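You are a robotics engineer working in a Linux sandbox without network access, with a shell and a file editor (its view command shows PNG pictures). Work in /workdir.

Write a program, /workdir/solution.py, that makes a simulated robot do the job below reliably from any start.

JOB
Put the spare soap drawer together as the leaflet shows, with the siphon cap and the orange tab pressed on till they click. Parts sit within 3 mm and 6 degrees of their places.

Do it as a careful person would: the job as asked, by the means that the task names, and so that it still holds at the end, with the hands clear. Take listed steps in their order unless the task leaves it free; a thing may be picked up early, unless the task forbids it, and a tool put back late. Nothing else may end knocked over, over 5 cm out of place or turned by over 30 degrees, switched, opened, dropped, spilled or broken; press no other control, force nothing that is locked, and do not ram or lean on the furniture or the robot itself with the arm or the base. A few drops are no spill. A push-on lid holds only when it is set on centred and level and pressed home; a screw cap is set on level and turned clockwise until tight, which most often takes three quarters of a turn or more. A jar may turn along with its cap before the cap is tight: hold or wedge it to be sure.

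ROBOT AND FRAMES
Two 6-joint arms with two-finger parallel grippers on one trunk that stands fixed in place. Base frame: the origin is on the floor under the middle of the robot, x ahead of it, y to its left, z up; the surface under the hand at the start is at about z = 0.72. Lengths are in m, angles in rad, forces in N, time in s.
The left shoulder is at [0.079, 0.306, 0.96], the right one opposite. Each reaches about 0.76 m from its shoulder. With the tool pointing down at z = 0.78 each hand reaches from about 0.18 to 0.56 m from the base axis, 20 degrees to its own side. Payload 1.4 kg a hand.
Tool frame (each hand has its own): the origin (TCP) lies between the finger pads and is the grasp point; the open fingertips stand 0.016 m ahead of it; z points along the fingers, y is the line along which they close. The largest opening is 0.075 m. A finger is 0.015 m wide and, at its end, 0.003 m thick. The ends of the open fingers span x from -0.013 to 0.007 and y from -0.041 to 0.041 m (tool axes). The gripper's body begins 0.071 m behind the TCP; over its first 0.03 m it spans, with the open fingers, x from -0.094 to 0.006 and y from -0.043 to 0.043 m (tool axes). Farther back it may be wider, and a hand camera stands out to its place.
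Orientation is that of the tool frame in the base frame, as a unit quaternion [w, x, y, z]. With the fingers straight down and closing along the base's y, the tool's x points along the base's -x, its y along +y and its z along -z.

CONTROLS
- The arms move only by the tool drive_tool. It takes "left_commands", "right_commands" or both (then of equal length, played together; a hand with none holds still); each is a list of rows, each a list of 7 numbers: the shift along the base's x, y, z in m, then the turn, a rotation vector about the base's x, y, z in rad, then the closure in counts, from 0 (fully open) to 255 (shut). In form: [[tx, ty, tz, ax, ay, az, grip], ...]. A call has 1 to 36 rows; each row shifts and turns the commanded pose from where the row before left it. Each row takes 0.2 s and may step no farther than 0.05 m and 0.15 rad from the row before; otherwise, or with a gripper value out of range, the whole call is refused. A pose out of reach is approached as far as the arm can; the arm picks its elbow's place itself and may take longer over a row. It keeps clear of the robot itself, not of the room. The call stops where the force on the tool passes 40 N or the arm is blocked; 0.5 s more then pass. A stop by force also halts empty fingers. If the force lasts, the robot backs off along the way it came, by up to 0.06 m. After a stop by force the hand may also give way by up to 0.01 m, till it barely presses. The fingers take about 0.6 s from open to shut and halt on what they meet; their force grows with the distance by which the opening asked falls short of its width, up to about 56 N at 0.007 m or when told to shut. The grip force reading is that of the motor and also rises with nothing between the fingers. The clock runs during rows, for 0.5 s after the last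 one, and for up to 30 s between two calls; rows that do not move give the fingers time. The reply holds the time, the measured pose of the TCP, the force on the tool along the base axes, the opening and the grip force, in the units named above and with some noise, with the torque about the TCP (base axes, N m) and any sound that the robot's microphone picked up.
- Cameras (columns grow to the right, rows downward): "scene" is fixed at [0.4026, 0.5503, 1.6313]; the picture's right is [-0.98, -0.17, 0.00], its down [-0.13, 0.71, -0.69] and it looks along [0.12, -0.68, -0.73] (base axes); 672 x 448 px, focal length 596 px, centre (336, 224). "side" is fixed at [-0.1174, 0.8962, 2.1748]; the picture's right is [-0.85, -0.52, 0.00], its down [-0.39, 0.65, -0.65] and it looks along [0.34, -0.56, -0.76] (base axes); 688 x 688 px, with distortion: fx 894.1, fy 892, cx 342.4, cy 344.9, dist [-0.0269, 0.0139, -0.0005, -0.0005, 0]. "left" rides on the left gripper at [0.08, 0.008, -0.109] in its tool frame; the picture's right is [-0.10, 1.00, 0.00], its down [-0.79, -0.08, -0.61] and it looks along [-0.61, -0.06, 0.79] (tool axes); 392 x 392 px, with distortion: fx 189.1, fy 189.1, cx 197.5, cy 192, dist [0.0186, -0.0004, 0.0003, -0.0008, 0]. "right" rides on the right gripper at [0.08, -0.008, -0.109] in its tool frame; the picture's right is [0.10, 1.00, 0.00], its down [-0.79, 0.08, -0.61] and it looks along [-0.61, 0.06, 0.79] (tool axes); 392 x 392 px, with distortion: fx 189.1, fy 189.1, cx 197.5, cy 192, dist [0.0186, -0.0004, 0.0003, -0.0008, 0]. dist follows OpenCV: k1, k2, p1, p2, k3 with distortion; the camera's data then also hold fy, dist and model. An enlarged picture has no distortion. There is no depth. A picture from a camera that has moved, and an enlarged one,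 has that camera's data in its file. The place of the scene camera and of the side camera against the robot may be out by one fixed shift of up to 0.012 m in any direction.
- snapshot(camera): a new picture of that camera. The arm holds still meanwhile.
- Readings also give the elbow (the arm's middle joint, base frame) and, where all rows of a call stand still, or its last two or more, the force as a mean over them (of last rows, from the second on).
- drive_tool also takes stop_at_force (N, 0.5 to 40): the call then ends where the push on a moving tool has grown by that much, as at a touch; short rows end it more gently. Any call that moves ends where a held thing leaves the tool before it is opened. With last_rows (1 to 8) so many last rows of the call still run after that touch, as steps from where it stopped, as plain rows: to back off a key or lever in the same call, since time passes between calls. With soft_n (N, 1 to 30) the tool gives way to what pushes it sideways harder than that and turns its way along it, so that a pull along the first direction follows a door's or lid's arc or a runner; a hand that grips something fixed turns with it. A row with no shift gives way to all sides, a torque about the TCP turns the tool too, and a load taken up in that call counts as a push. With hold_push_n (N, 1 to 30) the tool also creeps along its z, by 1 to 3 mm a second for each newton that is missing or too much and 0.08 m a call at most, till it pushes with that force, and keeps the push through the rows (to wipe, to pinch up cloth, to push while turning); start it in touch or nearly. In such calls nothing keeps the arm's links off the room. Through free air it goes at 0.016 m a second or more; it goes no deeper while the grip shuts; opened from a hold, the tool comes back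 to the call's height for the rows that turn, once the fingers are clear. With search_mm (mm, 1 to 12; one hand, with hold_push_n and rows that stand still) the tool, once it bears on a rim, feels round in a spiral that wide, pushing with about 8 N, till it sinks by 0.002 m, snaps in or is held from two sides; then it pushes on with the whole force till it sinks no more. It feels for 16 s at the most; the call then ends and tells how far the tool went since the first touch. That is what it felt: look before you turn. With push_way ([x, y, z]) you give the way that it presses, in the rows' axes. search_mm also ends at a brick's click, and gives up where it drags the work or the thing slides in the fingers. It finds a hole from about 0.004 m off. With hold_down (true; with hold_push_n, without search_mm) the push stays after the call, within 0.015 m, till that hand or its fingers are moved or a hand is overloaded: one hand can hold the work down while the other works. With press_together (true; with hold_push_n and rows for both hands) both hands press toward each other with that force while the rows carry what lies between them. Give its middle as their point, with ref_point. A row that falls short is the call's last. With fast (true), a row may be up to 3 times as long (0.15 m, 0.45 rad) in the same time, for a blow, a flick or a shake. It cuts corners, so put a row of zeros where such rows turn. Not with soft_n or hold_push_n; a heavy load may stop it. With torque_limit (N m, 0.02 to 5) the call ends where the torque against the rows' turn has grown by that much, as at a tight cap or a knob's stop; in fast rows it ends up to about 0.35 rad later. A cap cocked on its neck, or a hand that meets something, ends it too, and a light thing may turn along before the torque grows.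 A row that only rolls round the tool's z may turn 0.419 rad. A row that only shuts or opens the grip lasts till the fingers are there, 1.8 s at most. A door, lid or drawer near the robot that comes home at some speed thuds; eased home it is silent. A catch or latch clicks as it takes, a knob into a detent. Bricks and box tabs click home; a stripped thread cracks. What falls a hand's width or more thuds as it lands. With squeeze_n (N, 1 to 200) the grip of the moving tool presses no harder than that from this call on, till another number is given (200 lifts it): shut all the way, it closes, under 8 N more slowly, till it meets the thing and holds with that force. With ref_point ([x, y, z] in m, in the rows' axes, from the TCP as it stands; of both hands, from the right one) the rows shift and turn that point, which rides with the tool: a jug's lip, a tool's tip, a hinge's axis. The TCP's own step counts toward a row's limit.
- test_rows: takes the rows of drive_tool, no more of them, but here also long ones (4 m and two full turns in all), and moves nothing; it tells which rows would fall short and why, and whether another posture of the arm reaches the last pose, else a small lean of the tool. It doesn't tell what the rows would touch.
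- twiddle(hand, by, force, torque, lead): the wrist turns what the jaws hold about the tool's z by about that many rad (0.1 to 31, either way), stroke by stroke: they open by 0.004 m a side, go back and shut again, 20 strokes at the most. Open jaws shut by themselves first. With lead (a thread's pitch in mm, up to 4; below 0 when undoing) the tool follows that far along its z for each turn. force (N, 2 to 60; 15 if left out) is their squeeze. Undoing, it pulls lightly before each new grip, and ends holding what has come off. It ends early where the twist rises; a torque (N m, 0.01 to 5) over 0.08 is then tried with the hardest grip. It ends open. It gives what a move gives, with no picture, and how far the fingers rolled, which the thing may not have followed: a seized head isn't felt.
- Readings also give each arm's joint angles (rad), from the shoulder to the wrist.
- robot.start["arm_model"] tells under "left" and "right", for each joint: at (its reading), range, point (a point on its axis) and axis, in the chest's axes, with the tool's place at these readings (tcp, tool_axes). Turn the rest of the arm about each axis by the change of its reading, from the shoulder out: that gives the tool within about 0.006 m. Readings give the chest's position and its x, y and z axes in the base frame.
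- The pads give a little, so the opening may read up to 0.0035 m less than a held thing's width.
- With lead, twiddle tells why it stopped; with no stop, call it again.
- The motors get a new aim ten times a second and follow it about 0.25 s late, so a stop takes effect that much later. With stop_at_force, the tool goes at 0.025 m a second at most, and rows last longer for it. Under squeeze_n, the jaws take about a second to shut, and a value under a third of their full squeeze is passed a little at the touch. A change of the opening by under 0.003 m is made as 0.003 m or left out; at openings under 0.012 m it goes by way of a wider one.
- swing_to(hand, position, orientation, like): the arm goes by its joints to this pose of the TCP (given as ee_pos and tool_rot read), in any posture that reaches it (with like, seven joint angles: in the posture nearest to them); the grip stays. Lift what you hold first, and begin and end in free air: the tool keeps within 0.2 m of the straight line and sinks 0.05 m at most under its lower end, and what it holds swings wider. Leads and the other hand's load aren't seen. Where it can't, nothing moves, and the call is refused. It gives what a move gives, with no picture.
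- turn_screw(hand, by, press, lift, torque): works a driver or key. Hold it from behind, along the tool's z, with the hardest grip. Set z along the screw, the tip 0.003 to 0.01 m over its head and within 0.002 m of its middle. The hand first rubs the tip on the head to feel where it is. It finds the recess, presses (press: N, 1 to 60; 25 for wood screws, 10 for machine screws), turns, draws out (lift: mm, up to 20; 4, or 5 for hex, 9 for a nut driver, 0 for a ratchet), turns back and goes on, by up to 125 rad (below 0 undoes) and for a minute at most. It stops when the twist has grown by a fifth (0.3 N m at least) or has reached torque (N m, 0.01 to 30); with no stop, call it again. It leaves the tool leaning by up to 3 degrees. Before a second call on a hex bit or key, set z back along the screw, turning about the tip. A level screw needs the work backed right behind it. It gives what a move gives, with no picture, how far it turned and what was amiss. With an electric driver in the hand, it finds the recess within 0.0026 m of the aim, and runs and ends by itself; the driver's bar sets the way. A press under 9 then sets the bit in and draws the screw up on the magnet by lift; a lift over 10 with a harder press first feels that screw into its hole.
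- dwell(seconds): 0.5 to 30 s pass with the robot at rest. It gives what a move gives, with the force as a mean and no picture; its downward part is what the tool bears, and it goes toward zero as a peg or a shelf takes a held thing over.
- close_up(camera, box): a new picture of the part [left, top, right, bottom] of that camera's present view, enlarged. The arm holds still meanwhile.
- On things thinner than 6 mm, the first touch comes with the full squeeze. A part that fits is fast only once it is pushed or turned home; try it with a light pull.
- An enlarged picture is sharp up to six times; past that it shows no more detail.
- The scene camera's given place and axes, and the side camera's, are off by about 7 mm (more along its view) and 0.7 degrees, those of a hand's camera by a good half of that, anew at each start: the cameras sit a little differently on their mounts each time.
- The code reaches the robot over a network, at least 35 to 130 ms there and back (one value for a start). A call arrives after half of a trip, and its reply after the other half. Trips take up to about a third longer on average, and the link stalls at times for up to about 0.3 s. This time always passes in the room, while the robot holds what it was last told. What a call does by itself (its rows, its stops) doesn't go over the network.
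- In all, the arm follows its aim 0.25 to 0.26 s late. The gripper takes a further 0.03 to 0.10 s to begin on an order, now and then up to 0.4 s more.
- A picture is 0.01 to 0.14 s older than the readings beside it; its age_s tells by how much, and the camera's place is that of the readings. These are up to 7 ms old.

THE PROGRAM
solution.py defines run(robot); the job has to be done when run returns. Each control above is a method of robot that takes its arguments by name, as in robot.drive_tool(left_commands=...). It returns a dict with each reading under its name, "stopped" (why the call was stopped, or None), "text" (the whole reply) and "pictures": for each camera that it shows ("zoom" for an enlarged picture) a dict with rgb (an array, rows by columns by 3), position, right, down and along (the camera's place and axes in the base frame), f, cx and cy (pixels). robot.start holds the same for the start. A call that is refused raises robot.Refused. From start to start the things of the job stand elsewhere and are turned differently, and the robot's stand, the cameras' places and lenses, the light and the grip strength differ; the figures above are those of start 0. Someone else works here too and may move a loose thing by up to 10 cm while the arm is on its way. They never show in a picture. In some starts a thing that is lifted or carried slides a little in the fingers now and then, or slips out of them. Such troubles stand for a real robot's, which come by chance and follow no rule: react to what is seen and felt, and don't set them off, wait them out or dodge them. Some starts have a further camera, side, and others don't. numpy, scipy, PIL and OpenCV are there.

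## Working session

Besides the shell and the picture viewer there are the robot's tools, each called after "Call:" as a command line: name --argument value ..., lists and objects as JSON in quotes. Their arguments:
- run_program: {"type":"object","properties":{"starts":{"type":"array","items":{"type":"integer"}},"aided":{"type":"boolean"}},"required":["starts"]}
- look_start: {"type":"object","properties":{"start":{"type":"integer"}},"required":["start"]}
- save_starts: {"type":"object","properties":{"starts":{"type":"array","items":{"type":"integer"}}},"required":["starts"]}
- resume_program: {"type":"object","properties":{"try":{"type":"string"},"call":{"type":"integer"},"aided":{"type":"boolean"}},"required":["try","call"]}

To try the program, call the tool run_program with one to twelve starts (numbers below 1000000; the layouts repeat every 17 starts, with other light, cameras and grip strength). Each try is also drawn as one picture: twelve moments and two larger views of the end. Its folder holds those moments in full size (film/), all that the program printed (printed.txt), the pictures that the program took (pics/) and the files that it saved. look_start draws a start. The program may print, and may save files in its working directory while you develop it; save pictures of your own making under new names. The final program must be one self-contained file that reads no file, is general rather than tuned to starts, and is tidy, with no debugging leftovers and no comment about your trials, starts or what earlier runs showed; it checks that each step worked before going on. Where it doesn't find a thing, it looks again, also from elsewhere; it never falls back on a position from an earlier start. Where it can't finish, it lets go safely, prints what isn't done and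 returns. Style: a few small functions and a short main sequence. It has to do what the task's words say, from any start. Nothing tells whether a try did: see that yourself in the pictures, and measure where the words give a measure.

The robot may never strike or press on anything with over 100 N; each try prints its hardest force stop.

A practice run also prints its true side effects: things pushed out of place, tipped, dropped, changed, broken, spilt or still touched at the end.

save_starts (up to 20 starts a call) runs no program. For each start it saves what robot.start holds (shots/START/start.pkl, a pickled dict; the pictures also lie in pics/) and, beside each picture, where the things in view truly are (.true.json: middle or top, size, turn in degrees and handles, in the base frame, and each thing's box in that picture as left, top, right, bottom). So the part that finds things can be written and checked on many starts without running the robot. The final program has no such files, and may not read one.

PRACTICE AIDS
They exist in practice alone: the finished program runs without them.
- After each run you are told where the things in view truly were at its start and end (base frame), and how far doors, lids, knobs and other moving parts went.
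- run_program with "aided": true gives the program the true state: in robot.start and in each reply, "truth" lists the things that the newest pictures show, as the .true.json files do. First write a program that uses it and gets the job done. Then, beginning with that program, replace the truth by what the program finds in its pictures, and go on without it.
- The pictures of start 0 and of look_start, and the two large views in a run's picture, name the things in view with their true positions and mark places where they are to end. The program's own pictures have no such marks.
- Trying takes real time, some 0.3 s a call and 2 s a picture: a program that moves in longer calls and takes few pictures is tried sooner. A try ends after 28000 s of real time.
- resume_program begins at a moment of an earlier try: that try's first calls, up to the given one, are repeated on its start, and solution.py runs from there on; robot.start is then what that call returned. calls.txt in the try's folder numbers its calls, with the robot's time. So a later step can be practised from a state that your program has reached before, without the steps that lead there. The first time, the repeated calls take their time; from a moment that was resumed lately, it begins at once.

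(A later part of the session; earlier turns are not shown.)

```bash
cd /workdir && cat src/3_vision.py src/6_world.py
```

```text
# ---------------------------------------------------------------- pictures

class View:
    """A picture, its camera's pose in the world, and the (shape, pose) pairs that may hide things."""

    def __init__(self, picture, pose, screens=(), scale=1.0):
        self.picture, self.pose, self.screens = picture, pose, list(screens)
        rgb = cv2.resize(picture["rgb"].astype(np.float32), None, fx=scale, fy=scale,
                         interpolation=cv2.INTER_AREA)
        self.image = cv2.GaussianBlur(rgb + 12, (0, 0), 0.7)
        self.size = np.array(self.image.shape[1::-1])
        self.focal = scale * np.array([picture["f"], picture.get("fy", picture["f"])])
        self.centre = scale * np.array([picture["cx"], picture["cy"]])
        self.lens = picture.get("dist", np.zeros(5))
        self.maps = {}

    def scaled(self, scale):
        return View(self.picture, self.pose, self.screens, min(1.0, scale))

    def project(self, points):
        local = moved(inv(self.pose), np.atleast_2d(points))
        x, y = (local[:, :2] / local[:, 2:].clip(1)).clip(-2, 2).T
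        k1, k2, p1, p2, k3 = self.lens
        r2 = x * x + y * y
        radial = 1 + r2 * (k1 + r2 * (k2 + r2 * k3))
        return self.centre + self.focal * np.c_[x * radial + 2 * p1 * x * y + p2 * (r2 + 2 * x * x),
                                                y * radial + 2 * p2 * x * y + p1 * (r2 + 2 * y * y)]

    def shows(self, points, margin=4):
        pixels = self.project(points)
        return ((pixels > margin) & (pixels < self.size - margin)).all(1)

    def zoom_at(self, point):
        """Pixels per mm at a point."""
        return self.focal[0] / max(20.0, moved(inv(self.pose), point)[2])

    def clear(self, points, shape):
        """Which points are in the picture and not hidden by any other shape."""
        free = self.shows(points)
        for screen, pose in self.screens:
            if screen is not shape:
                back = inv(pose)
                free[free] = ~screen.hides(moved(back, points[free]), moved(back, self.pose[:3, 3]))
        return free

    def edges_near(self, pixels, normals, sigma):
        """Offset along each normal to the likeliest edge, and that edge's contrast."""
        steps = np.arange(-int(2.5 * sigma) - 2, int(2.5 * sigma) + 2.01, 0.5)
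        line = pixels[:, None] + steps[:, None] * normals[:, None] - 0.5
        along = normals[:, None, ::-1] * [-1, 1]
        profile = np.mean([cv2.remap(self.image, (line + k * along).astype(np.float32), None,
                                     cv2.INTER_LINEAR, borderMode=cv2.BORDER_REPLICATE)
                           for k in range(-2, 3)], 0)
        rise = profile[:, 2:] - profile[:, :-2]
        slope = np.sqrt(rise.mean(2) ** 2 + 9 * rise.var(2))
        before, here, after = slope[:, :-2], slope[:, 1:-1], slope[:, 2:]
        contrast = here / profile[:, 2:-2].mean(2) * ((here > before) & (here >= after))
        best = (np.sqrt(contrast) * np.exp(-0.5 * (steps[2:-2] / sigma) ** 2)).argmax(1)
        pick = np.arange(len(pixels)), best
        fine = (before - after)[pick] / ((before - 2 * here + after)[pick] - 1e-9)
        return steps[2:-2][best] + 0.25 * fine.clip(-1, 1), contrast[pick]

    def edge_maps(self):
        """Edge strength for eight directions."""
        if "edges" not in self.maps:
            log = cv2.GaussianBlur(np.log(self.image), (0, 0), 0.6)
            dx, dy = cv2.Sobel(log, -1, 1, 0) / 8, cv2.Sobel(log, -1, 0, 1) / 8
            slopes = np.array([norm(dx * np.cos(a) + dy * np.sin(a), axis=2)
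                               for a in np.arange(8) * np.pi / 8], np.float32)
            pure = (slopes - 1.5 * np.roll(slopes, 4, 0)).clip(0)
            self.maps["edges"] = np.array([cv2.GaussianBlur(m / (m + 0.04), (0, 0), 1.0) for m in pure])
        return self.maps["edges"]


def reported_pose(picture):
    return frame(1000 * np.array(picture["position"]), picture["right"], picture["down"], picture["along"])


def seen_edges(view, shape, pose):
    """The shape's edge points that the view should show, and their normals in the picture."""
    points, ways, _ = shape.outline(moved(inv(pose), view.pose[:3, 3]))
    spots = moved(pose, points)
    run = view.project(moved(pose, points + ways)) - view.project(spots)
    keep = view.clear(spots, shape) & (norm(run, axis=1) > 0.25 * view.zoom_at(moved(pose, shape.middle)))
    return points[keep], unit(run[keep, ::-1] * [1, -1])


Fit = namedtuple("Fit", "pose score count")
Sighting = namedtuple("Sighting", "view shape pose sign", defaults=[1])


def twisted(centre, twist):
    """The motion that a twist about a frame's origin and axes stands for."""
    return centre @ nudged(np.eye(4), twist) @ inv(centre)


def adjust(sightings, centre, spread, reach, motion=np.eye(4)):
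    """Finds the motion that pulls the shapes' edges onto those in the pictures, from up to twice `reach` off.

    Shapes with a sign of -1 move the other way; `spread` tells how large the twist about `centre` may well be.
    """
    stiffness, found = np.diag(1 / np.square(spread)), Fit(motion, 0.0, 0)
    twist = gap(np.eye(4), inv(centre) @ motion @ centre)
    for sigma in np.r_[np.geomspace(reach, 0.3, 3 + int(2 * np.log2(reach / 0.3))), 0.3]:
        matches = [m for m in (match(sighting, centre, twist, sigma) for sighting in sightings) if m]
        for _ in range(3 * bool(matches)):
            miss, slopes, trust = map(np.concatenate, zip(*(m(twist) for m in matches)))
            pull = slopes.T * 0.3 * trust / (1 + 4 * miss ** 2)
            twist = twist - np.linalg.solve(pull @ slopes + stiffness, pull @ miss + stiffness @ twist)
            found = Fit(twisted(centre, twist), np.mean(trust * (abs(miss) < 1)), len(miss))
    return found


def match(sighting, centre, twist, sigma):
    """Pairs edge points with picture edges; gives a function of the twist: misses, slopes, trust."""
    view, shape, start, sign = sighting
    pose = twisted(centre, sign * twist) @ start
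    points, normals = seen_edges(view, shape, pose)
    if len(points) < 8:
        return None
    sigma = max(1.0, sigma * view.zoom_at(moved(pose, shape.middle)))
    pixels = view.project(moved(pose, points))
    offsets, contrast = view.edges_near(pixels, normals, sigma)

    def misses(trial):
        motion = twisted(centre, sign * trial)
        spots = moved(motion @ start, points)
        at = [((view.project(spots + step) - pixels) * normals).sum(1) for step in (0, *centre[:3, :3].T / 100)]
        push = 100 * (np.transpose(at[1:]) - at[0][:, None])
        slopes = np.c_[push, np.cross((spots - (motion @ centre)[:3, 3]) @ centre[:3, :3], push)]
        return (at[0] - offsets) / sigma, sign * slopes / sigma, contrast / (contrast + 0.02)
    return misses


def fit(shape, pose, views, reach, spread):
    """The pose nearby in which the shape best suits the views."""
    found = adjust([Sighting(view, shape, pose) for view in views], shift(*moved(pose, shape.middle)), spread, reach)
    return found._replace(pose=found.pose @ pose)


def crispness(view, shape, pose):
    """How much more contrast than mere grain lies right under the shape's edges."""
    points, normals = seen_edges(view, shape, pose)
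    offsets, contrast = view.edges_near(view.project(moved(pose, points)), normals, 1.5)
    return np.sum(contrast.clip(0, 0.2) * (abs(offsets) < 1.5) - 0.04)


def slide(view, shape, pose, radius, way, by_colour=False):
    """Slides the outline over the picture: "level", "across" the sight or "round" the camera; gives score and pose."""
    eye, middle = view.pose[:3, 3], moved(pose, shape.middle)
    points, ways, inner = shape.outline(moved(inv(pose), eye), len(shape.points) // 300 + 1)
    reach = int(radius * view.zoom_at(middle)) + 1
    pixels = view.project(moved(pose, points))
    run = view.project(moved(pose, points + ways)) - pixels
    bins = np.round(np.arctan2(run[:, 0], -run[:, 1]) * 8 / np.pi).astype(int) % 8
    scores = windows(view, "edges", bins, pixels, reach)
    if by_colour:
        scores = scores * windows(view, shape, 0, view.project(moved(pose, inner[::3])), reach)
    row, column = np.unravel_index(scores.argmax(), scores.shape)
    place, target = middle, view.project(middle)[0] + [column - reach, row - reach]
    plane = AXES[:2] if way == "level" and unit(eye - middle)[2] > 0.3 else view.pose[:3, :2].T
    for _ in range(3):
        here, *beside = view.project([place, *(place + plane)])
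        place = place + np.linalg.lstsq(np.transpose(beside - here), target - here)[0] @ plane
    swing = twisted(shift(*eye), np.r_[0, 0, 0, np.cross(unit(middle - eye), unit(place - eye))])
    return scores.max(), (swing if way == "round" else shift(*(place - middle))) @ pose


def windows(view, kind, layers, pixels, reach):
    """The mean of the square neighbourhoods of the given pixels in the maps of "edges" or of a shape's colour."""
    rim = 64 * (reach // 32 + 1)
    if (kind, rim) not in view.maps:
        maps = view.edge_maps() if kind == "edges" else colour_map(view, kind)[None]
        view.maps[kind, rim] = np.pad(maps, ((0, 0), (rim, rim), (rim, rim)))
    x, y = (pixels.clip(-reach - 1, view.size + reach) + rim - reach).astype(int).T
    return sliding_window_view(view.maps[kind, rim], (2 * reach + 1,) * 2, (1, 2))[layers, y, x].mean(0)


def ranked(trials):
    return sorted(trials, key=lambda trial: -trial[0])


def evidence(found):
    return found.count * (found.score - 0.45)


def spun(shape, pose, angle):
    """The pose turned about the most upright of the shape's own axes, through its middle."""
    axis = AXES[abs(pose[2, :3]).argmax()]
    return pose @ shift(*shape.middle) @ turn(axis, angle) @ shift(*-shape.middle)


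def refine(shape, pose, views, spread):
    """Fits from the pose and from a wall's thickness beside it, since parallel edges look alike."""
    best = fit(shape, pose, views, 2.0, spread)
    for _ in range(3 * (best.score < 0.82)):
        starts = [shift(*step) @ best.pose for step in 2.5 * np.vstack([AXES, -AXES])]
        rival = max((fit(shape, start, views, 1.2, spread) for start in starts), key=evidence)
        if rival.score < best.score + 0.02:
            break
        best = rival
    return best


def search(shape, guesses, views, radius, spread, way="level", tries=4):
    """Slides each guess over the first view, fits the most promising to all views and gives the best."""
    first, likeliest = views[0], guesses[len(guesses) // 2]
    coarse = first.scaled(0.9 / first.zoom_at(moved(likeliest, shape.middle)))
    trials = ranked(slide(coarse, shape, guess, radius, way) for guess in guesses)
    starts = [likeliest] + [pose for _, pose in trials[:tries]]
    best = max((fit(shape, pose, views, np.clip(shape.size / 50, 2.0, 4.5), spread) for pose in starts), key=evidence)
    return refine(shape, best.pose, views, spread)


def along_sight(view, shape, pose, depths, rolls=(0,)):
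    """The pose at other depths along the line of sight and rolled about it."""
    middle = moved(pose, shape.middle)
    sight = unit(middle - view.pose[:3, 3])
    return [shift(*(middle + depth * sight)) @ turn(sight, roll * DEG) @ shift(*-middle) @ pose
            for depth in depths for roll in rolls]


TINTS = {"blue": (-0.33, 0.43, 0.36), "teal": (-0.52, -0.04, 0.36),
         "orange": (0.55, -0.64, 0.36), "plain": (0.01, -0.02, 0.22)}


def colour_map(view, shape):
    """How well each pixel fits a shape's tint (log red/green, log blue/green, tolerance); known things count less."""
    red, green, blue = np.log(view.image).transpose(2, 0, 1)
    u, v, tolerance = TINTS[shape.colour]
    distance = np.hypot((red - green).clip(-0.6, 0.6) - u, (blue - green).clip(-0.7, 0.55) - v)
    unknown, weight = np.ones_like(distance), 0.4 if shape.colour == "plain" else 0.2
    alike = [(other, pose) for other, pose in view.screens if other.colour == shape.colour and other is not shape]
    for corners in (moved(pose, solid.corners) for other, pose in alike for solid in other.solids):
        if moved(inv(view.pose), corners)[:, 2].min() > 5:
            cv2.fillConvexPoly(unknown, cv2.convexHull(view.project(corners).astype(np.int32)), weight)
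    return unknown * np.exp(-(distance / tolerance) ** 4)
# ---------------------------------------------------------------- the work place

TABLE, BOARD = box(-700, 700, -265, 400, -150, -9), block(840, 340, -9, 0, y=-60)
WALL = box(550, 700, -750, 400, 0, 900)
LEAFLET = [box(-330, 330, 135 + 10 * step, 400, 0, 34 * (step + 1)) for step in range(8)]
ANY_LOOSE_PART = box(-460, 500, -270, 135, 0, 63)
TRUNK = [box(-300, 175, -450, 450, 0, 850), box(-300, 90, -110, 110, 0, 1600)]


class Terrain:
    """A height map of everything that the hands have to stay above."""

    CORNER, CELLS = np.array([-700, -750]), (1100, 1400)

    def __init__(self, groups):
        self.heights, self.grown = np.full(self.CELLS, -150, np.float32), {}
        for solids, pose in groups:
            for solid in solids:
                self.raise_to(moved(pose, solid.corners))

    def raise_to(self, corners):
        cells = np.round(corners[:, :2] - self.CORNER).astype(np.int32)
        low, high = cells.min(0).clip(0), cells.max(0).clip(0) + 1
        patch = self.heights[low[1]:high[1], low[0]:high[0]]
        if patch.size:
            mask = cv2.fillConvexPoly(np.zeros(patch.shape, np.uint8), cv2.convexHull(cells - low), 1) > 0
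            patch[mask] = np.maximum(patch[mask], corners[:, 2].max())

    def under(self, points, margin):
        """The greatest height within a margin round each point."""
        if margin not in self.grown:
            form = cv2.getStructuringElement(cv2.MORPH_ELLIPSE if margin < 9 else cv2.MORPH_RECT, (2 * margin + 1,) * 2)
            self.grown[margin] = cv2.dilate(self.heights, form)
        cells = (points[..., :2] - self.CORNER + 0.5).astype(int).clip(0, np.array(self.CELLS[::-1]) - 1)
        return self.grown[margin][cells[..., 1], cells[..., 0]]

    def clearance(self, poses, points, margin=20):
        """For each pose, how far the lowest of the points stays above the terrain."""
        chunks = (moved(poses[k:k + 500], points) for k in range(0, len(poses) + 1, 500))
        return np.concatenate([(spots[..., 2] - self.under(spots, margin)).min(-1) for spots in chunks])

    def buries(self, points):
        return np.mean(points[:, 2] < self.under(points, 0)) > 0.15

    def bears(self, points):
        """Whether a thing with these points on it would lie on the terrain, neither in it nor over it."""
        return not self.buries(points + 4 * Z) and (points[:, 2] - self.under(points, 5)).min() < 8

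    def hides(self, point, eyes):
        sights = point + np.multiply.outer(np.arange(6, 120, 4), unit(eyes - point))
        return (sights[..., 2] < self.under(sights, 1)).any(0)

    def tightness(self, poses, points, slack):
        """A cost for how near the points come to the terrain, from above and from the side."""
        room = self.clearance(poses, points, 0)
        costs = np.where(room > 1.2 - slack, 3 / room.clip(1.2, 8) ** 1.5, np.inf)
        near = np.flatnonzero(costs < np.inf)
        for margin, cost in ((7, 0.5), (3, 2), (2, 2), (1, 2)):
            near = near[self.clearance(poses[near], points, margin) < -slack]
            costs[near] += cost
        return costs


class Cell:
    """The robot with its cameras, the poses of loose things, and those of fitted parts on the drawer body."""

    def __init__(self, robot):
        self.robot, self.rng = robot, np.random.default_rng(0)
        self.arms = [Arm(robot, name) for name in ("left", "right")]
        self.cameras = {name: reported_pose(picture) for name, picture in robot.start["pictures"].items()
                        if name in ("scene", "side")}
        self.origin, self.poses = np.eye(4), {}
        self.done, self.failed_grasps = {}, []
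        self.known_heading, self.brought, self.mistaken = set(), set(), set()

    def lose(self, part):
        del self.poses[part]
        self.mistaken.add(part)
        raise Trouble(f"the {part.name} is not where it was")

    def things(self, *without):
        fitted = {part: self.poses[BODY] @ pose for part, pose in self.done.items() if BODY in self.poses}
        parts = [(part.shape, pose) for part, pose in {**self.poses, **fitted}.items() if part not in without]
        return [(FIXTURES, np.eye(4))] + parts

    def terrain(self, *without, extra=()):
        things = [(shape.solids, pose) for shape, pose in self.things(*without)]
        room = [TABLE, BOARD, WALL, *LEAFLET, *extra]
        return Terrain([(room, np.eye(4)), (TRUNK, self.origin)] + things)

    def airspace(self):
        """A terrain for long moves: a load is carried low, empty hands stay above wherever parts may be."""
        return self.terrain(extra=[] if any(arm.part for arm in self.arms) else [ANY_LOOSE_PART])

    def goal(self, part):
        return self.poses[BODY] @ self.done.get(part.base, np.eye(4)) @ part.place

    def clicks(self):
        return sum(arm.clicks for arm in self.arms)

    def camera_pose(self, camera):
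        return self.cameras[camera] if camera in self.cameras else self.arms[camera == "right"].camera()

    def view(self, camera, picture):
        loads = [(arm.part.shape, arm.tool() @ arm.held) for arm in self.arms if arm.part]
        links = [link for arm in self.arms for link in arm.links()]
        return View(picture, self.camera_pose(camera), self.things() + loads + links)

    def shoot(self, camera, focus=None):
        """A new picture, enlarged round the points in `focus` if there are any."""
        if focus is None:
            return self.robot.snapshot(camera=camera)["pictures"][camera]
        whole = View(self.robot.start["pictures"][camera], self.camera_pose(camera))
        pixels = whole.project(focus).clip(0, whole.size)
        half = whole.size / 2 * (np.ptp(pixels, axis=0) / whole.size).max().clip(1 / 6, 1)
        middle = ((pixels.min(0) + pixels.max(0)) / 2).clip(half, whole.size - half)
        corners = np.r_[middle - half, middle + half].round().astype(int).tolist()
        return self.robot.close_up(camera=camera, box=corners)["pictures"]["zoom"]

    def look(self, camera, focus=None):
        for _ in range(3):
            picture = self.shoot(camera, focus)
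            if camera in self.cameras or not self.arms[camera == "right"].has_crept(picture):
                break
        return self.view(camera, picture)

    def sees(self, camera, shape, pose):
        """The share of the shape that nothing known hides from the camera."""
        return share_seen(self.view(camera, self.robot.start["pictures"][camera]), shape, pose)

    def travel(self, arm, pose):
        """Parks the other arm; takes the tool straight up and over everything, to above the pose."""
        self.park(self.arms[arm.side > 0])
        self.cross(arm, pose)

    def park(self, arm):
        if abs(arm.joints - PARKED).max() > 0.15:
            self.cross(arm, arm.tool(PARKED))

    def cross(self, arm, pose):
        terrain, hull = self.airspace(), arm.hull()
        start = lifted(arm, terrain, hull, arm.tool())
        if start[2, 3] > arm.tool()[2, 3] + 5:
            arm.glide(start, 12)
        path = eased(arm.joints, arm.solve(lifted(arm, terrain, hull, pose)).clip(LOW, HIGH))
        leans = np.arange(0, 0.6, 0.03)
        room = terrain.clearance(arm.tool(path[:, None] - np.outer(leans, SHOULDER)).reshape(-1, 4, 4), hull)
        needed = leans[room.reshape(len(path), -1).clip(None, 25).argmax(1)]
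        arch = (needed - 0.03 * abs(np.subtract.outer(*[np.arange(len(path))] * 2))).max(1)
        high = path - np.outer(arch, SHOULDER)
        arm.follow(eased(arm.joints, high[0]), high, eased(high[-1], path[-1], 0.04))


def lifted(arm, terrain, hull, tool):
    """The pose raised till the hull is above the terrain, as far as the arm can do that."""
    steps = shift(z=np.arange(0, 130, 5.0)) @ tool
    steps = steps[:1 + np.cumprod(arm.room(steps[1:]) > 0.02).sum()]
    return steps[terrain.clearance(steps, hull).clip(None, 18).argmax()]


def share_seen(view, shape, pose):
    return view.clear(moved(pose, shape.outline(moved(inv(pose), view.pose[:3, 3]), 3)[0]), shape).mean()


def surround(shape, pose, margin):
    """Corners of a box round the shape, with a margin."""
    low, high = shape.corners.min(0) - margin, shape.corners.max(0) + margin
    return moved(pose, box(*np.c_[low, high].ravel()).corners)


# ---------------------------------------------------------------- getting one's bearings

FREE = (20, 20, 20, 0.1, 0.1, 0.3)


def find_body(cell):
    """Makes the drawer body the world frame and ties the fixed cameras to it."""
    found = None
    for camera in cell.cameras:
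        view = View(cell.shoot(camera), cell.cameras[camera])
        spots = [found] if found is not None else [shift(x, y, BOARD_TOP) @ turn(Z, -90 * DEG)
                                                   for x in (520, 680) for y in (-240, -80, 80, 240)]
        guesses = [spot @ turn(Z, angle) for spot in spots for angle in np.arange(-32, 33, 4) * DEG]
        rough = search(BODY.shape, guesses, [view], 100, FREE)
        close = View(cell.shoot(camera, surround(BODY.shape, rough.pose, 15)), cell.cameras[camera])
        seen = refine(BODY.shape, rough.pose, [close], FREE)
        if seen.score > 0.55:
            found = seen.pose if found is None else found
        cell.cameras[camera] = inv(seen.pose) @ cell.cameras[camera] if seen.score > 0.55 else None
    if found is None:
        raise Trouble("the drawer body is not to be seen")
    cell.cameras = {camera: pose for camera, pose in cell.cameras.items() if pose is not None}
    cell.origin = inv(shift(*found[:2, 3], BOARD_TOP) @ turn(Z, np.arctan2(found[1, 0], found[0, 0])))
    cell.poses[BODY] = np.eye(4)
    for arm in cell.arms:
        arm.stand_at(cell.origin)


def viewpoints(cell, arm, point, distances):
    """Tool poses from which the hand camera has the point in its free upper half, sight lines and costs."""
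    heading, lean, roll, distance = cell.rng.uniform(
        [-np.pi, 0, -np.pi, distances[0]], [np.pi, 62 * DEG, np.pi, distances[1]], (12000, 4)).T
    sights = shift(*point) @ turn(Z, heading) @ turn(X, np.pi - lean) @ turn(Z, roll) @ shift(z=-distance)
    tools = sights @ turn(X, -22 * DEG) @ inv(arm.mount)
    costs = arm.strain(tools)
    good = np.flatnonzero(costs < 0.6)
    good = good[cell.airspace().clearance(tools[good], arm.hull()) > 35]
    return tools[good], sights[good, :3, 2], costs[good]


def calibrate_mount(cell, arm):
    """Finds how the camera sits on the hand from where its fingers show."""
    shape = fingers(round(arm.opening))
    view = View(cell.shoot(arm.name, surround(shape, arm.tool() @ shift(z=10), -5)), arm.mount)
    guesses = along_sight(view, shape, np.eye(4), range(-18, 19, 2))
    seen = search(shape, guesses, [view], 12, (8, 8, 8, 0.01, 0.01, 0.01), tries=8)
    if seen.score > 0.66:
        arm.mount = inv(seen.pose) @ arm.mount
    return seen.score > 0.66


def take_bearings(cell, arm):
    """Corrects the arm's kinematics by how the drawer body lies in a picture from its hand."""
    pose = cell.poses[BODY]
    view = cell.look(arm.name, surround(BODY.shape, pose, 25 if arm.sightings else 50))
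    guesses = along_sight(view, BODY.shape, pose, range(-30, 31, 10), range(-8, 9, 2))
    seen = search(BODY.shape, guesses, [view], 70, FREE, way="round", tries=5)
    if seen.score > 0.7 and seen.count > 300:
        arm.learn(pose @ inv(seen.pose) @ arm.tool())


def calibrate(cell, arm):
    """Looks at the drawer body from postures as unlike as possible."""
    visited, mounted = [np.array([0, 0, 3, 0, 0, 0])], False
    for _ in range(12):
        tools, sights, costs = viewpoints(cell, arm, BODY.shape.middle, (280, 400))
        joints = arm.solve(tools)
        novelty = norm((joints[:, None] - visited) * [3, 2, 1.5, 1.5, 1.5, 0.7], axis=2).min(1)
        best = np.argmin(costs + 3 * sights[:, 2] - novelty * (1 if arm.sightings else 0.2))
        visited.append(joints[best])
        cell.travel(arm, tools[best])
        mounted = mounted or calibrate_mount(cell, arm)
        if mounted:
            take_bearings(cell, arm)
        if len(arm.sightings) >= 5:
            return
    raise Trouble(f"the {arm.name} hand's camera does not make out the drawer body")
```

```bash
cd /workdir && cat src/5_arm.py src/7_find.py
```

```text
# ---------------------------------------------------------------- arms

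LOW = np.array([-2.5, -1.5, 0.42, -1.535, -1.535, -2.059])
HIGH = np.array([2.5, 2.0, 3.0, 1.535, 1.535, 2.059])
UPPER_ARM, FOREARM, ELBOW_KINK = 264.0, np.hypot(245, 60), np.arctan2(60, 245)
WRIST_TO_TOOL = shift(-44, 0, -166.3) @ np.diag([-1.0, 1, -1, 1])

LINKS = [Shape([block(76, 84, -50, 305)]), Shape([box(-40, 285, -44, 44, 10, 100)]),
         Shape([box(-38, 98, -38, 38, -112, 20)]),
         Shape([box(-97, 7, -44, 44, -101, -55), block(70, 70, -166, -101, x=-44), box(0, 70, -11, 11, -126, -112)]),
         Shape([block(24, 24, -24, -2)])]
HAND_SPINE = [(0, 0, 0), (80, 0, -110), (-44, 0, -166), (-44, 0, -240)]
HAND_FLANKS = [(x, y, -60) for x in (0, -88) for y in (-55, 55)]


def link_poses(joints):
    """Upper arm, forearm, wrist and tool in the frame of the shoulder's upright axis."""
    q = np.moveaxis(joints, -1, 0)
    upper = turn(Z, q[0]) @ shift(20) @ turn(Y, q[1])
    fore = upper @ shift(z=UPPER_ARM) @ turn(Y, q[2] - np.pi / 2)
    wrist = fore @ shift(245, 0, 60) @ turn(Y, q[3] - np.pi / 2)
    return upper, fore, wrist, wrist @ shift(z=-74) @ turn(X, q[4]) @ turn(Z, q[5]) @ WRIST_TO_TOOL


def forward(joints):
    return link_poses(joints)[3]


def inverse(poses):
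    """Joint angles for tool poses in the shoulder frame; out of reach, the arm comes out straight."""
    wrist = poses @ inv(WRIST_TO_TOOL)
    x, y, z = np.moveaxis(wrist[..., :3, 3], -1, 0)
    swing = np.arctan2(y, x)
    cos, sin = np.cos(swing)[..., None], np.sin(swing)[..., None]
    ahead = cos * wrist[..., 0, :] + sin * wrist[..., 1, :]
    left = cos * wrist[..., 1, :] - sin * wrist[..., 0, :]
    pitch = np.arctan2(ahead[..., 2], wrist[..., 2, 2])
    out, up = np.hypot(x, y) - 20 + 74 * np.sin(pitch), z + 74 * np.cos(pitch)
    bend = np.arccos(((out ** 2 + up ** 2 - UPPER_ARM ** 2 - FOREARM ** 2)
                      / (2 * UPPER_ARM * FOREARM)).clip(-1, 1))
    lean = np.arctan2(out, up) - np.arctan2(FOREARM * np.sin(bend), UPPER_ARM + FOREARM * np.cos(bend))
    elbow = bend + ELBOW_KINK
    return np.stack([swing, lean, elbow, (pitch - lean - elbow) % (2 * np.pi) - np.pi,
                     np.arcsin((-left[..., 2]).clip(-1, 1)), np.arctan2(left[..., 0], left[..., 1])], -1)


def jacobian(joints):
    return gap(forward(joints), forward(joints + 1e-4 * np.eye(6))).T / 1e-4


def camera_mount(side):
    return frame((80, 8 * side, -110), (-0.0967 * side, 0.9953, 0), (-0.7867, -0.0764 * side, -0.6126),
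                 (-0.6097, -0.0598 * side, 0.7904))


@lru_cache(64)
def hand_hull(opening, side):
    """Points on the outside of the hand in the tool frame; all but the fingers have a margin."""
    points = []
    for z in (15.2, 12, 8.5, 5, 1, -5, -12, -21, -30, -40, -48, -55, -68):
        x0, x1, inner, outer = (np.interp(z, FINGER[:, 0], column) for column in FINGER.T[1:])
        across = np.linspace(x0, x1, 2 + int((x1 - x0) / (5 if z > 15 else 16)))
        points += [(x, way * (opening / 2 + y), z) for x in across for y in (inner + 1, outer) for way in (-1, 1)]
    points += [(x, y, z) for x in (-99, -45, 11) for y in np.linspace(-47, 47, 9) for z in (-65, -84)]
    points += [(-44 + 34 * np.cos(a), 34 * np.sin(a), z) for a in np.arange(8) * np.pi / 4 for z in (-120, -190)]
    points += [(x + 5, 0.1 * side * x + y, -107) for x in range(0, 80, 10) for y in (-6, 6)]
    cube = np.array([(x, y, z) for x in (-13, 0, 13) for y in (-13, 0, 13) for z in (-25, -12, 1)])
    return np.vstack([points, moved(camera_mount(side), cube)])


def eased(start, end, pace=0.1):
    """Steps from start to end that begin and finish gently and are at most `pace` long."""
    count = int(1.5 * np.abs(end - start).max() / pace) + 2
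    return start + np.multiply.outer((1 - np.cos(np.arange(1, count + 1) * np.pi / count)) / 2, end - start)


SHOULDER = np.eye(6)[1]
PARKED = np.array([0.0, -0.5, 2.15, 1.25, 0.0, 0.0])
STIFFNESS = 1000 * np.array([80, 80, 80, 10, 10, 10])
LEADS = DEG * np.array([[0.45, 0.7, 0.7, 0.45, 0.65, 0.55], [-0.45, -0.8, -0.6, -0.75, -0.65, -0.6]])
STRETCHED_LEADS = DEG * np.outer([0.35, -1.7], SHOULDER)
SAME_WAY_GAIN, OTHER_WAY_GAIN = np.array([[0.45, 0.33, 0.33, 0.33, 0.2, 0.2], [0.1, 0.12, 0.12, 0.12, 0.05, 0.05]])
PLANAR = np.array([0, 1, 1, 1, 0, 0], bool)
RUN_UP = DEG * np.array([0.8, 2.0, 1.2, -1.5, 1.5, 1.5])
SCATTER = DEG * np.array([0.04, 0, 0, 0, 0.1, 0.1])
SIDEWAYS_SETS = np.array([(a, 0, 0, 0, b, c) for a, b, c in np.ndindex(2, 2, 2)], bool)
WIGGLE, WIGGLE_RATES = DEG * np.array([0.7, 0, 0, 1.4, 1.3, 1.8]), np.array([0.45, 0, 0, 0.7, 0.45, 0.9])
MODEL_SPREAD = np.r_[15, 15, 8, 0.01, 0.01, 0.03, [0.04] * 6, 3, 3, 3]


class Arm:
    """One arm: its calibrated kinematics and a servo that makes up for the joints' friction."""

    def __init__(self, robot, name):
        self.robot, self.name, self.side = robot, name, 1 if name == "left" else -1
        self.shoulder = shift(60, 300 * self.side, 960)
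        self.mount = camera_mount(self.side)
        self.leads, self.closure, self.clicks, self.sightings = LEADS, 0, 0, []
        self.part = self.held = self.width = None
        self.read(robot.start)
        self.aim, self.reported_mount = self.joints, self.mount_as_reported(robot.start["pictures"][name])
        self.stand_at(np.eye(4))

    def stand_at(self, origin):
        self.base = self.nominal_base = origin @ self.shoulder
        self.offsets, self.flange = np.zeros(6), np.eye(4)

    def tool(self, joints=None):
        return self.base @ forward((self.joints if joints is None else joints) + self.offsets) @ self.flange

    def camera(self):
        return self.tool() @ self.mount

    def links(self):
        poses = [*(self.base @ np.array(link_poses(self.joints + self.offsets)[:3])), self.tool()]
        return [*zip(LINKS, [*poses, self.camera()]), (fingers(round(self.opening)), self.tool())]

    def hull(self):
        """Points on the outside of the hand and of what it holds, in the tool frame."""
        load = [moved(self.held, self.part.shape.points[::4])] if self.part else []
        return np.vstack([hand_hull(round(self.opening), self.side)] + load)

    def solve(self, poses):
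        return inverse(inv(self.base) @ poses @ inv(self.flange)) - self.offsets

    def leeway(self, poses):
        """How far each joint would stay from its limits."""
        joints = self.solve(poses)
        return np.minimum(joints - LOW + self.offsets.clip(None, 0), HIGH - joints - self.offsets.clip(0))

    def room(self, poses):
        return self.leeway(poses).min(-1)

    def keeps_off_robot(self, poses):
        """Whether the hand would stay clear of the trunk, of the parked other arm and of the stand's edge."""
        hand = moved(self.shoulder @ inv(self.base) @ poses, HAND_SPINE + HAND_FLANKS)
        spine = hand[..., :len(HAND_SPINE), None, :2]
        apart = (norm(spine - [(0, 0), (200, -300 * self.side)], axis=-1) > [230, 215]) & (spine[..., 0] > 150)
        return apart.all((-1, -2)) & (norm((hand[..., ::2] - [165, 835]).clip(0), axis=-1) > 42).all(-1)

    def strain(self, poses, least=0.06):
        """A cost that grows towards the joints' limits; infinite just before them and near the robot itself."""
        leeway = self.leeway(poses)
        able = leeway.min(-1) > least
        able[able] = self.keeps_off_robot(poses[able])
        return np.where(able, (0.45 - leeway).clip(0) ** 2 @ [8, 8, 14, 8, 8, 8], np.inf)

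    def slopes(self, joints, held=np.eye(4)):
        """How a frame that rides with the tool moves with each joint."""
        return gap(self.tool(joints) @ held, self.tool(joints + 1e-4 * np.eye(6)) @ held).T / 1e-4

    def learn(self, tool):
        """Refits the kinematics to all poses in which the tool was seen, exactly for this last one."""
        self.sightings.append((self.joints, tool))
        joints, tools = map(np.array, zip(*self.sightings))
        alike = np.exp(-(norm(joints[:, None] - joints, axis=2) / 0.15) ** 2).sum(1, keepdims=True)

        def misses(model):
            model = model * MODEL_SPREAD
            self.base, self.offsets = nudged(self.nominal_base, model[:6]), model[6:12]
            self.flange = shift(*model[12:])
            errors = gap(self.tool(joints), tools) / np.repeat([1.5, 0.005], 3) / np.sqrt(alike)
            return np.r_[errors.ravel(), model / MODEL_SPREAD]
        misses(least_squares(misses, np.zeros(15), loss="soft_l1", f_scale=2).x)
        self.flange = self.flange @ inv(self.tool()) @ tool

    def read(self, reply):
        angles = np.delete(reply[self.name + "_joint angles"], 2) - [0, 0, 0, 0, np.pi / 2, 0]
        rounded = angles * [-self.side, 1, 1, 1, self.side, self.side]
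        miss = 1000 * np.array(reply[self.name + "_ee_pos"]) - (self.shoulder @ forward(rounded))[:3, 3]
        self.joints = rounded + np.linalg.pinv(jacobian(rounded)[:3], 0.1) @ miss
        self.opening = 1000 * reply[self.name + "_grip_width"]

    def mount_as_reported(self, picture):
        return (inv(self.shoulder @ forward(self.joints)) @ reported_pose(picture))[:3, 3]

    def has_crept(self, picture):
        """Whether the hand's picture was taken off where the joints were last read; if so, reads them anew."""
        crept = norm(self.mount_as_reported(picture) - self.reported_mount) > 0.9
        if crept:
            self.read(self.robot.dwell(seconds=1.0))
        return crept

    def friction(self, joints):
        """How far the middle of each joint's dead band lies off the joint, and that band's half width."""
        forth, back = self.leads + STRETCHED_LEADS * (norm(link_poses(joints)[2][:2, 3]) / 500) ** 2
        return (forth + back) / 2, (forth - back).clip(0.3 * DEG) / 2

    def rest_aim(self):
        return self.joints + self.friction(self.joints)[0]

    def drive(self, rows, **options):
        reply = self.robot.drive_tool(**{self.name + "_commands": [[*row, self.closure] for row in rows]}, **options)
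        self.read(reply)
        self.clicks += "click" in reply["text"] or "snap" in reply["text"]
        return reply

    def play(self, aims, **options):
        """Leads the motors' aim through these joint angles."""
        poses, rows = forward(np.vstack([self.aim, aims])), []
        for step in gap(poses[:-1], poses[1:]):
            count = int(max(norm(step[:3]) / 49, norm(step[3:]) / 0.149)) + 1
            rows += [(step * np.repeat([0.001, 1], 3) / count).tolist()] * count
        for first in range(0, len(rows), 36):
            reply = self.drive(rows[first:first + 36], **options)
            if self.part and (self.opening < self.width / 2 - 1 or "left the tool" in reply["text"]):
                self.aim, self.part = self.joints, None
                raise Trouble("the part slipped out of the fingers")
            if reply["stopped"]:
                self.aim = self.joints
                raise Stopped(f"the {self.name} arm met something")
            if "would meet" in reply["text"]:
                self.drive([[0.015, 0.015 * self.side, 0.03, 0, 0, 0]])
                self.aim = self.rest_aim()
                raise Trouble(f"the {self.name} arm came too near the robot itself")
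        self.aim = self.rest_aim() if "out of reach" in reply["text"] else aims[-1]

    def follow(self, *stretches, free=True):
        """Leads each joint by its dead band and relaxes at the end; learns from moves in free air."""
        path = np.vstack([self.joints, *stretches])
        moving = np.ptp(path, axis=0) > 0.05 * DEG
        ways = np.sign(np.diff(path, axis=0))
        for k in range(1, len(ways)):
            ways[k] = np.where(ways[k] == 0, ways[k - 1], ways[k])
        sag, band = self.friction(path[-1])
        aims = path[1:] + ways * band
        self.play(np.where(moving, sag + [*aims, aims[-1], aims[-1], path[-1]], self.aim))
        short = (path[-1] - self.joints) * moving * free
        if abs(short).max() > 4 * DEG:
            self.aim = self.rest_aim()
        else:
            gains = np.where([ways[-1] > 0, ways[-1] < 0], SAME_WAY_GAIN, OTHER_WAY_GAIN)
            self.leads = (self.leads + gains * short.clip(-1.5 * DEG, 1.5 * DEG)).clip(-3 * DEG, 3 * DEG)

    def go(self, joints, pace=0.1):
        self.follow(eased(self.joints, joints, pace))

    def glide(self, pose, pace=8.0, free=True, chosen=True):
        """Moves the tool along a straight line, as far as the chosen joints allow."""
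        start = self.tool()
        twists = eased(np.zeros(6), gap(start, pose) * np.repeat([1, 200], 3), pace) / np.repeat([1, 200], 3)
        path = self.solve(np.array([nudged(start, twist) for twist in twists]))
        self.follow(np.where(chosen, path.clip(LOW + 0.02, HIGH - 0.02), self.joints), free=free)

    def grip(self, opening, force=200):
        self.closure = int(round(255 * (1 - min(opening, 75) / 75)))
        self.play([self.aim] * 4, squeeze_n=force)

    def raised(self, joints, height):
        """The joints with the shoulder alone leant back till the tool is so much higher."""
        return joints + SHOULDER * height / self.slopes(joints)[2, 1]

    def run_in(self, target, chosen):
        """Brings the chosen joints to the target, always from the same side and at the same pace."""
        end, run = np.where(chosen, target, self.joints), RUN_UP * chosen
        self.follow(eased(self.joints, end - run), eased(end - run, end, 0.012))

    def steer(self, target, slopes, tolerance):
        """Trims the joints that act sideways till they would put the held frame right."""
        for _ in range(10):
            miss = slopes @ ((target - self.joints) * ~PLANAR)
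            steps = np.array([np.linalg.pinv(slopes * chosen) @ miss for chosen in SIDEWAYS_SETS])
            left = norm(miss - steps @ slopes.T, axis=1)
            best = np.argmin(left ** 2 + SIDEWAYS_SETS @ (SCATTER * norm(slopes, axis=0)) ** 2)
            if left[0] < tolerance or best == 0:
                break
            self.run_in(self.joints + steps[best], SIDEWAYS_SETS[best])

    def drop_miss(self, target, slopes):
        """How far off the held frame would land if the shoulder alone brought it down."""
        miss = slopes @ (target - self.joints)
        return norm(miss - slopes[:, 1] * miss[2] / slopes[2, 1])

    def line_up(self, target, slopes, height, tolerance):
        """Comes down to `height` above the target until the shoulder alone would land well on it."""
        for attempt in range(10):
            allowed = tolerance * (1 + attempt / 6)
            if norm(slopes @ ((target - self.joints) * ~PLANAR)) > 0.8 * allowed:
                self.sink_to(self.tool(target)[2, 3] + height + 15, 8)
                self.steer(target, slopes, 0.6 * allowed)
            self.run_in(self.raised(target, height), PLANAR)
            if self.drop_miss(target, slopes) < allowed:
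                break

    def sink_to(self, height, tolerance):
        """Brings the tool to a height by the shoulder alone, leaning a little on whatever is in the way."""
        lead = 0
        for _ in range(3):
            short = height - self.tool()[2, 3]
            if abs(short) > tolerance:
                lead = lead if lead * short > 0 else 0
                self.follow(eased(self.joints, self.raised(self.joints, short + lead), 0.008), free=short > 0)
                lead += 0.6 * np.clip(height - self.tool()[2, 3], -4, 4)

    def bearing(self, force, held):
        """The aim at which the arm presses `held` down with this force where it stands."""
        sag, band = self.friction(self.joints)
        leads = -force * self.slopes(self.joints, held)[2] / STIFFNESS
        return self.joints + sag + leads + band * np.tanh(leads / band)

    def bear(self, force, held, wiggle=0.0):
        """Presses `held` down where it stands, wiggling if asked, and relaxes."""
        aim, light = self.bearing(force, held), self.bearing(min(force, 6), held)
        rocking = wiggle * WIGGLE * np.sin(np.outer(np.arange(28 if wiggle else 5), WIGGLE_RATES))
        with suppress(Stopped):
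            self.play([*eased(self.aim, aim, 0.05), *(aim + rocking), *eased(aim, light)])
        self.play(eased(self.aim, self.rest_aim(), 0.08))
# ---------------------------------------------------------------- finding the parts

RESTING, AS_SEEN = (10, 10, 2, 0.03, 0.03, 0.2), (10, 10, 5, 0.04, 0.04, 0.2)
SEARCH_ORDER = [BODY, GRID, GATE, CAP, CUP, TAB, PANEL, SIEVE]
TILES = [shift(x, y) for x in range(-390, 480, 130) for y in (-200, -70, 60)]
LOOKOUTS = [(x, y, 20) for y in (-130, 30) for x in (-280, 280, -140, 140)] + [(0, -170, 20)]
BOARD_EDGES = shift([0, -420, 0, 420], [110, 0, -230, 0]) @ turn(Z, np.arange(4) * np.pi / 2)
EVERY_WAY = np.array([turn(Z, heading * DEG) @ turn(X, tilt * DEG) @ turn(Z, roll) for tilt in range(0, 181, 20)
                      for roll in np.linspace(0, 2 * np.pi, 1 + int(17 * np.sin(tilt * DEG)), False)
                      for heading in range(0, 360, 15)])
GOOD_SCORE = 0.64


def has_colour(view, part, pose, radius):
    inner = (part.shape.points[::20] + part.shape.middle) / 2
    middle = moved(pose, part.shape.middle)
    reach = int(radius * view.zoom_at(middle)) + 1
    return (view.shows(middle, -reach)[0]
            and windows(view, part.shape, 0, view.project(moved(pose, inner)), reach).max() > 0.45)


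def off_board(pose):
    return norm((abs(pose[:2, 3] - [0, -60]) - [430, 180]).clip(0))


def rough_poses(part, views, rests):
    """Likely poses of a part anywhere on the board, best first."""
    headings = turn(Z, np.arange(0, 2 * np.pi, min(0.26, 12 / part.shape.size)))
    if part not in (BODY, PANEL) and not part.tipped(rests[-1]):
        headings = headings[:len(headings) // 2 + 1]
    trials = [slide(view, part.shape, tile @ lie, 70, "level", by_colour=True) for view in views for tile in TILES
              for rest in rests if has_colour(view, part, tile @ rest, 70) for lie in headings @ rest]
    return [pose for _, pose in ranked((score / (1 + off_board(pose) / 60), pose) for score, pose in trials)]


def distinct(part, poses, count, spacing, likeness=0.9):
    """The first few poses that differ in place or in which way is up."""
    found = []
    for pose in poses:
        if all(norm(moved(pose - other, part.shape.middle)) > spacing or pose[2, :3] @ other[2, :3] < likeness
               for other in found):
            found.append(pose)
        if len(found) == count:
            break
    return found


def overhanging(part, pose):
    """How the part would lie if it had tipped over an edge of the board, or off it."""
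    for rim in BOARD_EDGES:
        beyond = moved(inv(rim) @ pose, part.shape.corners)[:, 1]
        if beyond.min() > 0:
            yield shift(z=-9) @ pose
        elif beyond.max() > 15:
            yield rim @ turn(X, -np.arcsin(9 / beyond.max())) @ inv(rim) @ pose


def close_views(cell, part, pose, cameras, margin=18):
    """Close-ups of a pose from those of the cameras that see it, the best view first."""
    shares = {camera: cell.sees(camera, part.shape, pose) for camera in cameras}
    return [cell.look(camera, surround(part.shape, pose, margin))
            for camera in sorted(shares, key=shares.get, reverse=True) if shares[camera] > 0.25]


def examine(part, pose, views, radius=10, spread=RESTING):
    """The part's best fit near a pose, either way round."""
    if not views:
        return Fit(pose, 0.0, 0)
    angles = np.arange(-2, 3) * 6 / part.shape.size
    flips = (0, np.pi)[:1 + (part.turns != 2 or part.tipped(pose))]
    return max((search(part.shape, [spun(part.shape, pose, flip + angle) for angle in angles], views, radius, spread)
                for flip in flips), key=evidence)


def examine_tumbled(cell, part, pose, views):
    """The best fit of a part that shows about where this pose would, lying any way on whatever is there."""
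    shape, terrain, fits = part.shape, cell.terrain(), []
    middle = moved(pose, shape.middle)
    for view in views:
        coarse = view.scaled(min(1.2, 70 / shape.size) / view.zoom_at(middle))
        trials = ranked(slide(coarse, shape, lie, 30, "round", by_colour=True)
                        for lie in shift(*middle) @ EVERY_WAY @ shift(*-shape.middle))
        for _, trial in trials[:12]:
            fall = np.array(along_sight(view, shape, trial, range(-140, 30, 2)))
            landing = fall[np.argmax(terrain.clearance(fall, shape.points[::3], 0) < 0)]
            fits += [fit(shape, start, views, 4, (5, 5, 4, 0.2, 0.2, 0.2)) for start in (landing, trial)]
    fits = [seen for seen in fits if terrain.bears(moved(seen.pose, shape.points))
            and (shape.colour == "plain" or any(has_colour(view, part, seen.pose, 0) for view in views))]
    return refine(shape, max(fits, key=evidence).pose, views, AS_SEEN) if fits else Fit(pose, 0.0, 0)


def spot(cell, part, cameras):
    """Searches whole pictures of these cameras and checks each likely place in close-ups."""
    best, whole = Fit(None, 0.0, 0), [cell.look(camera) for camera in cameras]
    taken = Terrain([(shape.solids, pose) for shape, pose in cell.things() if shape is not FIXTURES])
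    for rests in (part.rests[:1], part.rests[1:]):
        poses = rough_poses(part, whole, rests)
        free = (pose for pose in poses if not taken.buries(moved(pose, part.shape.points) * [1, 1, 0]))
        for pose in distinct(part, free, 4 + len(rests), 15):
            views = close_views(cell, part, pose, {*cameras, *cell.cameras})
            best = max(best, *(examine(part, lie, views) for lie in [pose, *overhanging(part, pose)]), key=evidence)
            if best.score > 0.7 and best.count > 40:
                return best.pose
    for pose in distinct(part, poses, 3, 40, -2):
        views = [cell.look(camera, surround(part.shape, pose, 50)) for camera in cameras]
        seen = examine_tumbled(cell, part, pose, views)
        if seen.score > 0.7 and evidence(seen) > max(evidence(best), 0.4 * part.shape.size):
            return seen.pose
    return best.pose if best.score > GOOD_SCORE and best.count > 40 else None


def peer_at(cell, point, distances, liking=lambda sights: 2 * sights[:, 2], part=None):
    """Brings the better hand's camera to where it has a free view of a point, and gives that arm."""
    options, terrain = [], cell.terrain(part)
    for arm in cell.arms:
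        tools, sights, costs = viewpoints(cell, arm, point, distances)
        costs = costs + liking(sights) + 9 * terrain.hides(point, point - sights)
        options += [(cost, arm, tool) for cost, tool in zip(costs, tools)]
    if not options:
        raise Trouble("no hand gets a view there")
    _, arm, tool = min(options, key=lambda option: option[0])
    cell.travel(arm, tool)
    return arm


def is_in_place(cell, part):
    """Looks whether a part that got lost over its place is in there."""
    entry = cell.goal(part) @ shift(z=part.rise)
    with suppress(Trouble):
        arm = peer_at(cell, moved(entry, part.shape.middle), (200, 330))
        cell.poses[part] = entry
        check_seat(cell, arm, part, 0.7)
    return part in cell.poses


def is_doubtful(cell, part, pose):
    """Whether the fixed cameras see the part badly or askew, or were wrong about it before."""
    seen = max(cell.sees(camera, part.shape, pose) for camera in cell.cameras)
    return part is not BODY and (seen < 0.7 or pose[2, :3] @ part.rests[0][2, :3] < 0.98 or part in cell.mistaken)


def find(cell, part):
    """Looks for a part at its place if it was brought there, else with the fixed cameras; in doubt, from the hands."""
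    cell.poses.pop(part, None)
    cell.known_heading.discard(part)
    if part in cell.brought and is_in_place(cell, part):
        return
    cell.brought.discard(part)
    for arm in cell.arms:
        cell.park(arm)
    pose = spot(cell, part, list(cell.cameras))
    points = LOOKOUTS if pose is None else [moved(pose, part.shape.middle)] * is_doubtful(cell, part, pose)
    from_hands = (spot(cell, part, [peer_at(cell, point, (230, 400)).name]) for point in points)
    pose = next((seen for seen in from_hands if seen is not None), pose)
    if pose is None:
        raise Trouble(f"the {part.name} is not to be found")
    cell.poses[part] = pose


def heading_vote(part, pose, view):
    """How much better the part suits the view as it is thought to be than turned round; None if it is not there."""
    seen = examine(part, pose, [view], 15, AS_SEEN)
    if seen.score > GOOD_SCORE:
        alike = headed_like(part, seen.pose, pose)
        return crispness(view, part.shape, alike) - crispness(view, part.shape, spun(part.shape, alike, np.pi))


def check_heading(cell, part):
    """Looks at a part, if need be from close by and at the cap end on, until it is plain which way round it is."""
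    pose, cameras, belief, tried = cell.poses[part], cell.cameras, 0, np.zeros((0, 3))
    middle = moved(pose, part.shape.middle)

    def liking(sights):
        return 2 * (sights @ tried.T > 0.97).sum(1) - 4 * abs(sights @ pose[:3, 2])
    for _ in range(6):
        votes = [heading_vote(part, pose, view) for view in close_views(cell, part, pose, cameras)]
        if set(votes) == {None}:
            cell.lose(part)
        belief += sum(filter(None, votes))
        if abs(belief) > 2.5:
            cell.poses[part] = spun(part.shape, pose, np.pi * (belief < 0))
            return cell.known_heading.add(part)
        arm = peer_at(cell, middle, (170, 330), liking, part)
        cameras, tried = [arm.name], np.vstack([tried, unit(middle - arm.camera()[:3, 3])])
    raise Trouble(f"it is not plain which way round the {part.name} is")


def headed_like(part, pose, model):
    """The pose, turned half round if it is then more like the model."""
    return spun(part.shape, pose, np.pi * (norm(gap(pose, model)[3:]) > np.pi / 2))


def audit(cell):
    """Finds each loose part that is not known or no longer where it was; tells whether there was any."""
    views = [cell.look(camera) for camera in cell.cameras]
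    loose = [part for part in SEARCH_ORDER if part not in [*cell.done, *(arm.part for arm in cell.arms)]]
    lost = [part for part in loose if part not in cell.poses or has_left(cell, part, views)]
    for part in lost:
        cell.poses.pop(part, None)
    for part in lost:
        find(cell, part)
    return bool(lost)


def has_left(cell, part, views):
    """Whether the part has left its spot; if it has barely shifted, its pose is brought up to date."""
    pose = cell.poses[part]
    views = [view for view in views if share_seen(view, part.shape, pose) > min(0.7, 70 / part.shape.size)]
    if not views or fit(part.shape, pose, views, 1.5, (1, 1, 1, 0.01, 0.01, 0.03)).score > GOOD_SCORE:
        return False
    seen = examine(part, pose, close_views(cell, part, pose, cell.cameras))
    cell.poses[part] = headed_like(part, seen.pose, pose)
    return seen.score < GOOD_SCORE or norm(gap(pose, cell.poses[part]) * [1, 1, 1, 30, 30, 30]) > 6
```

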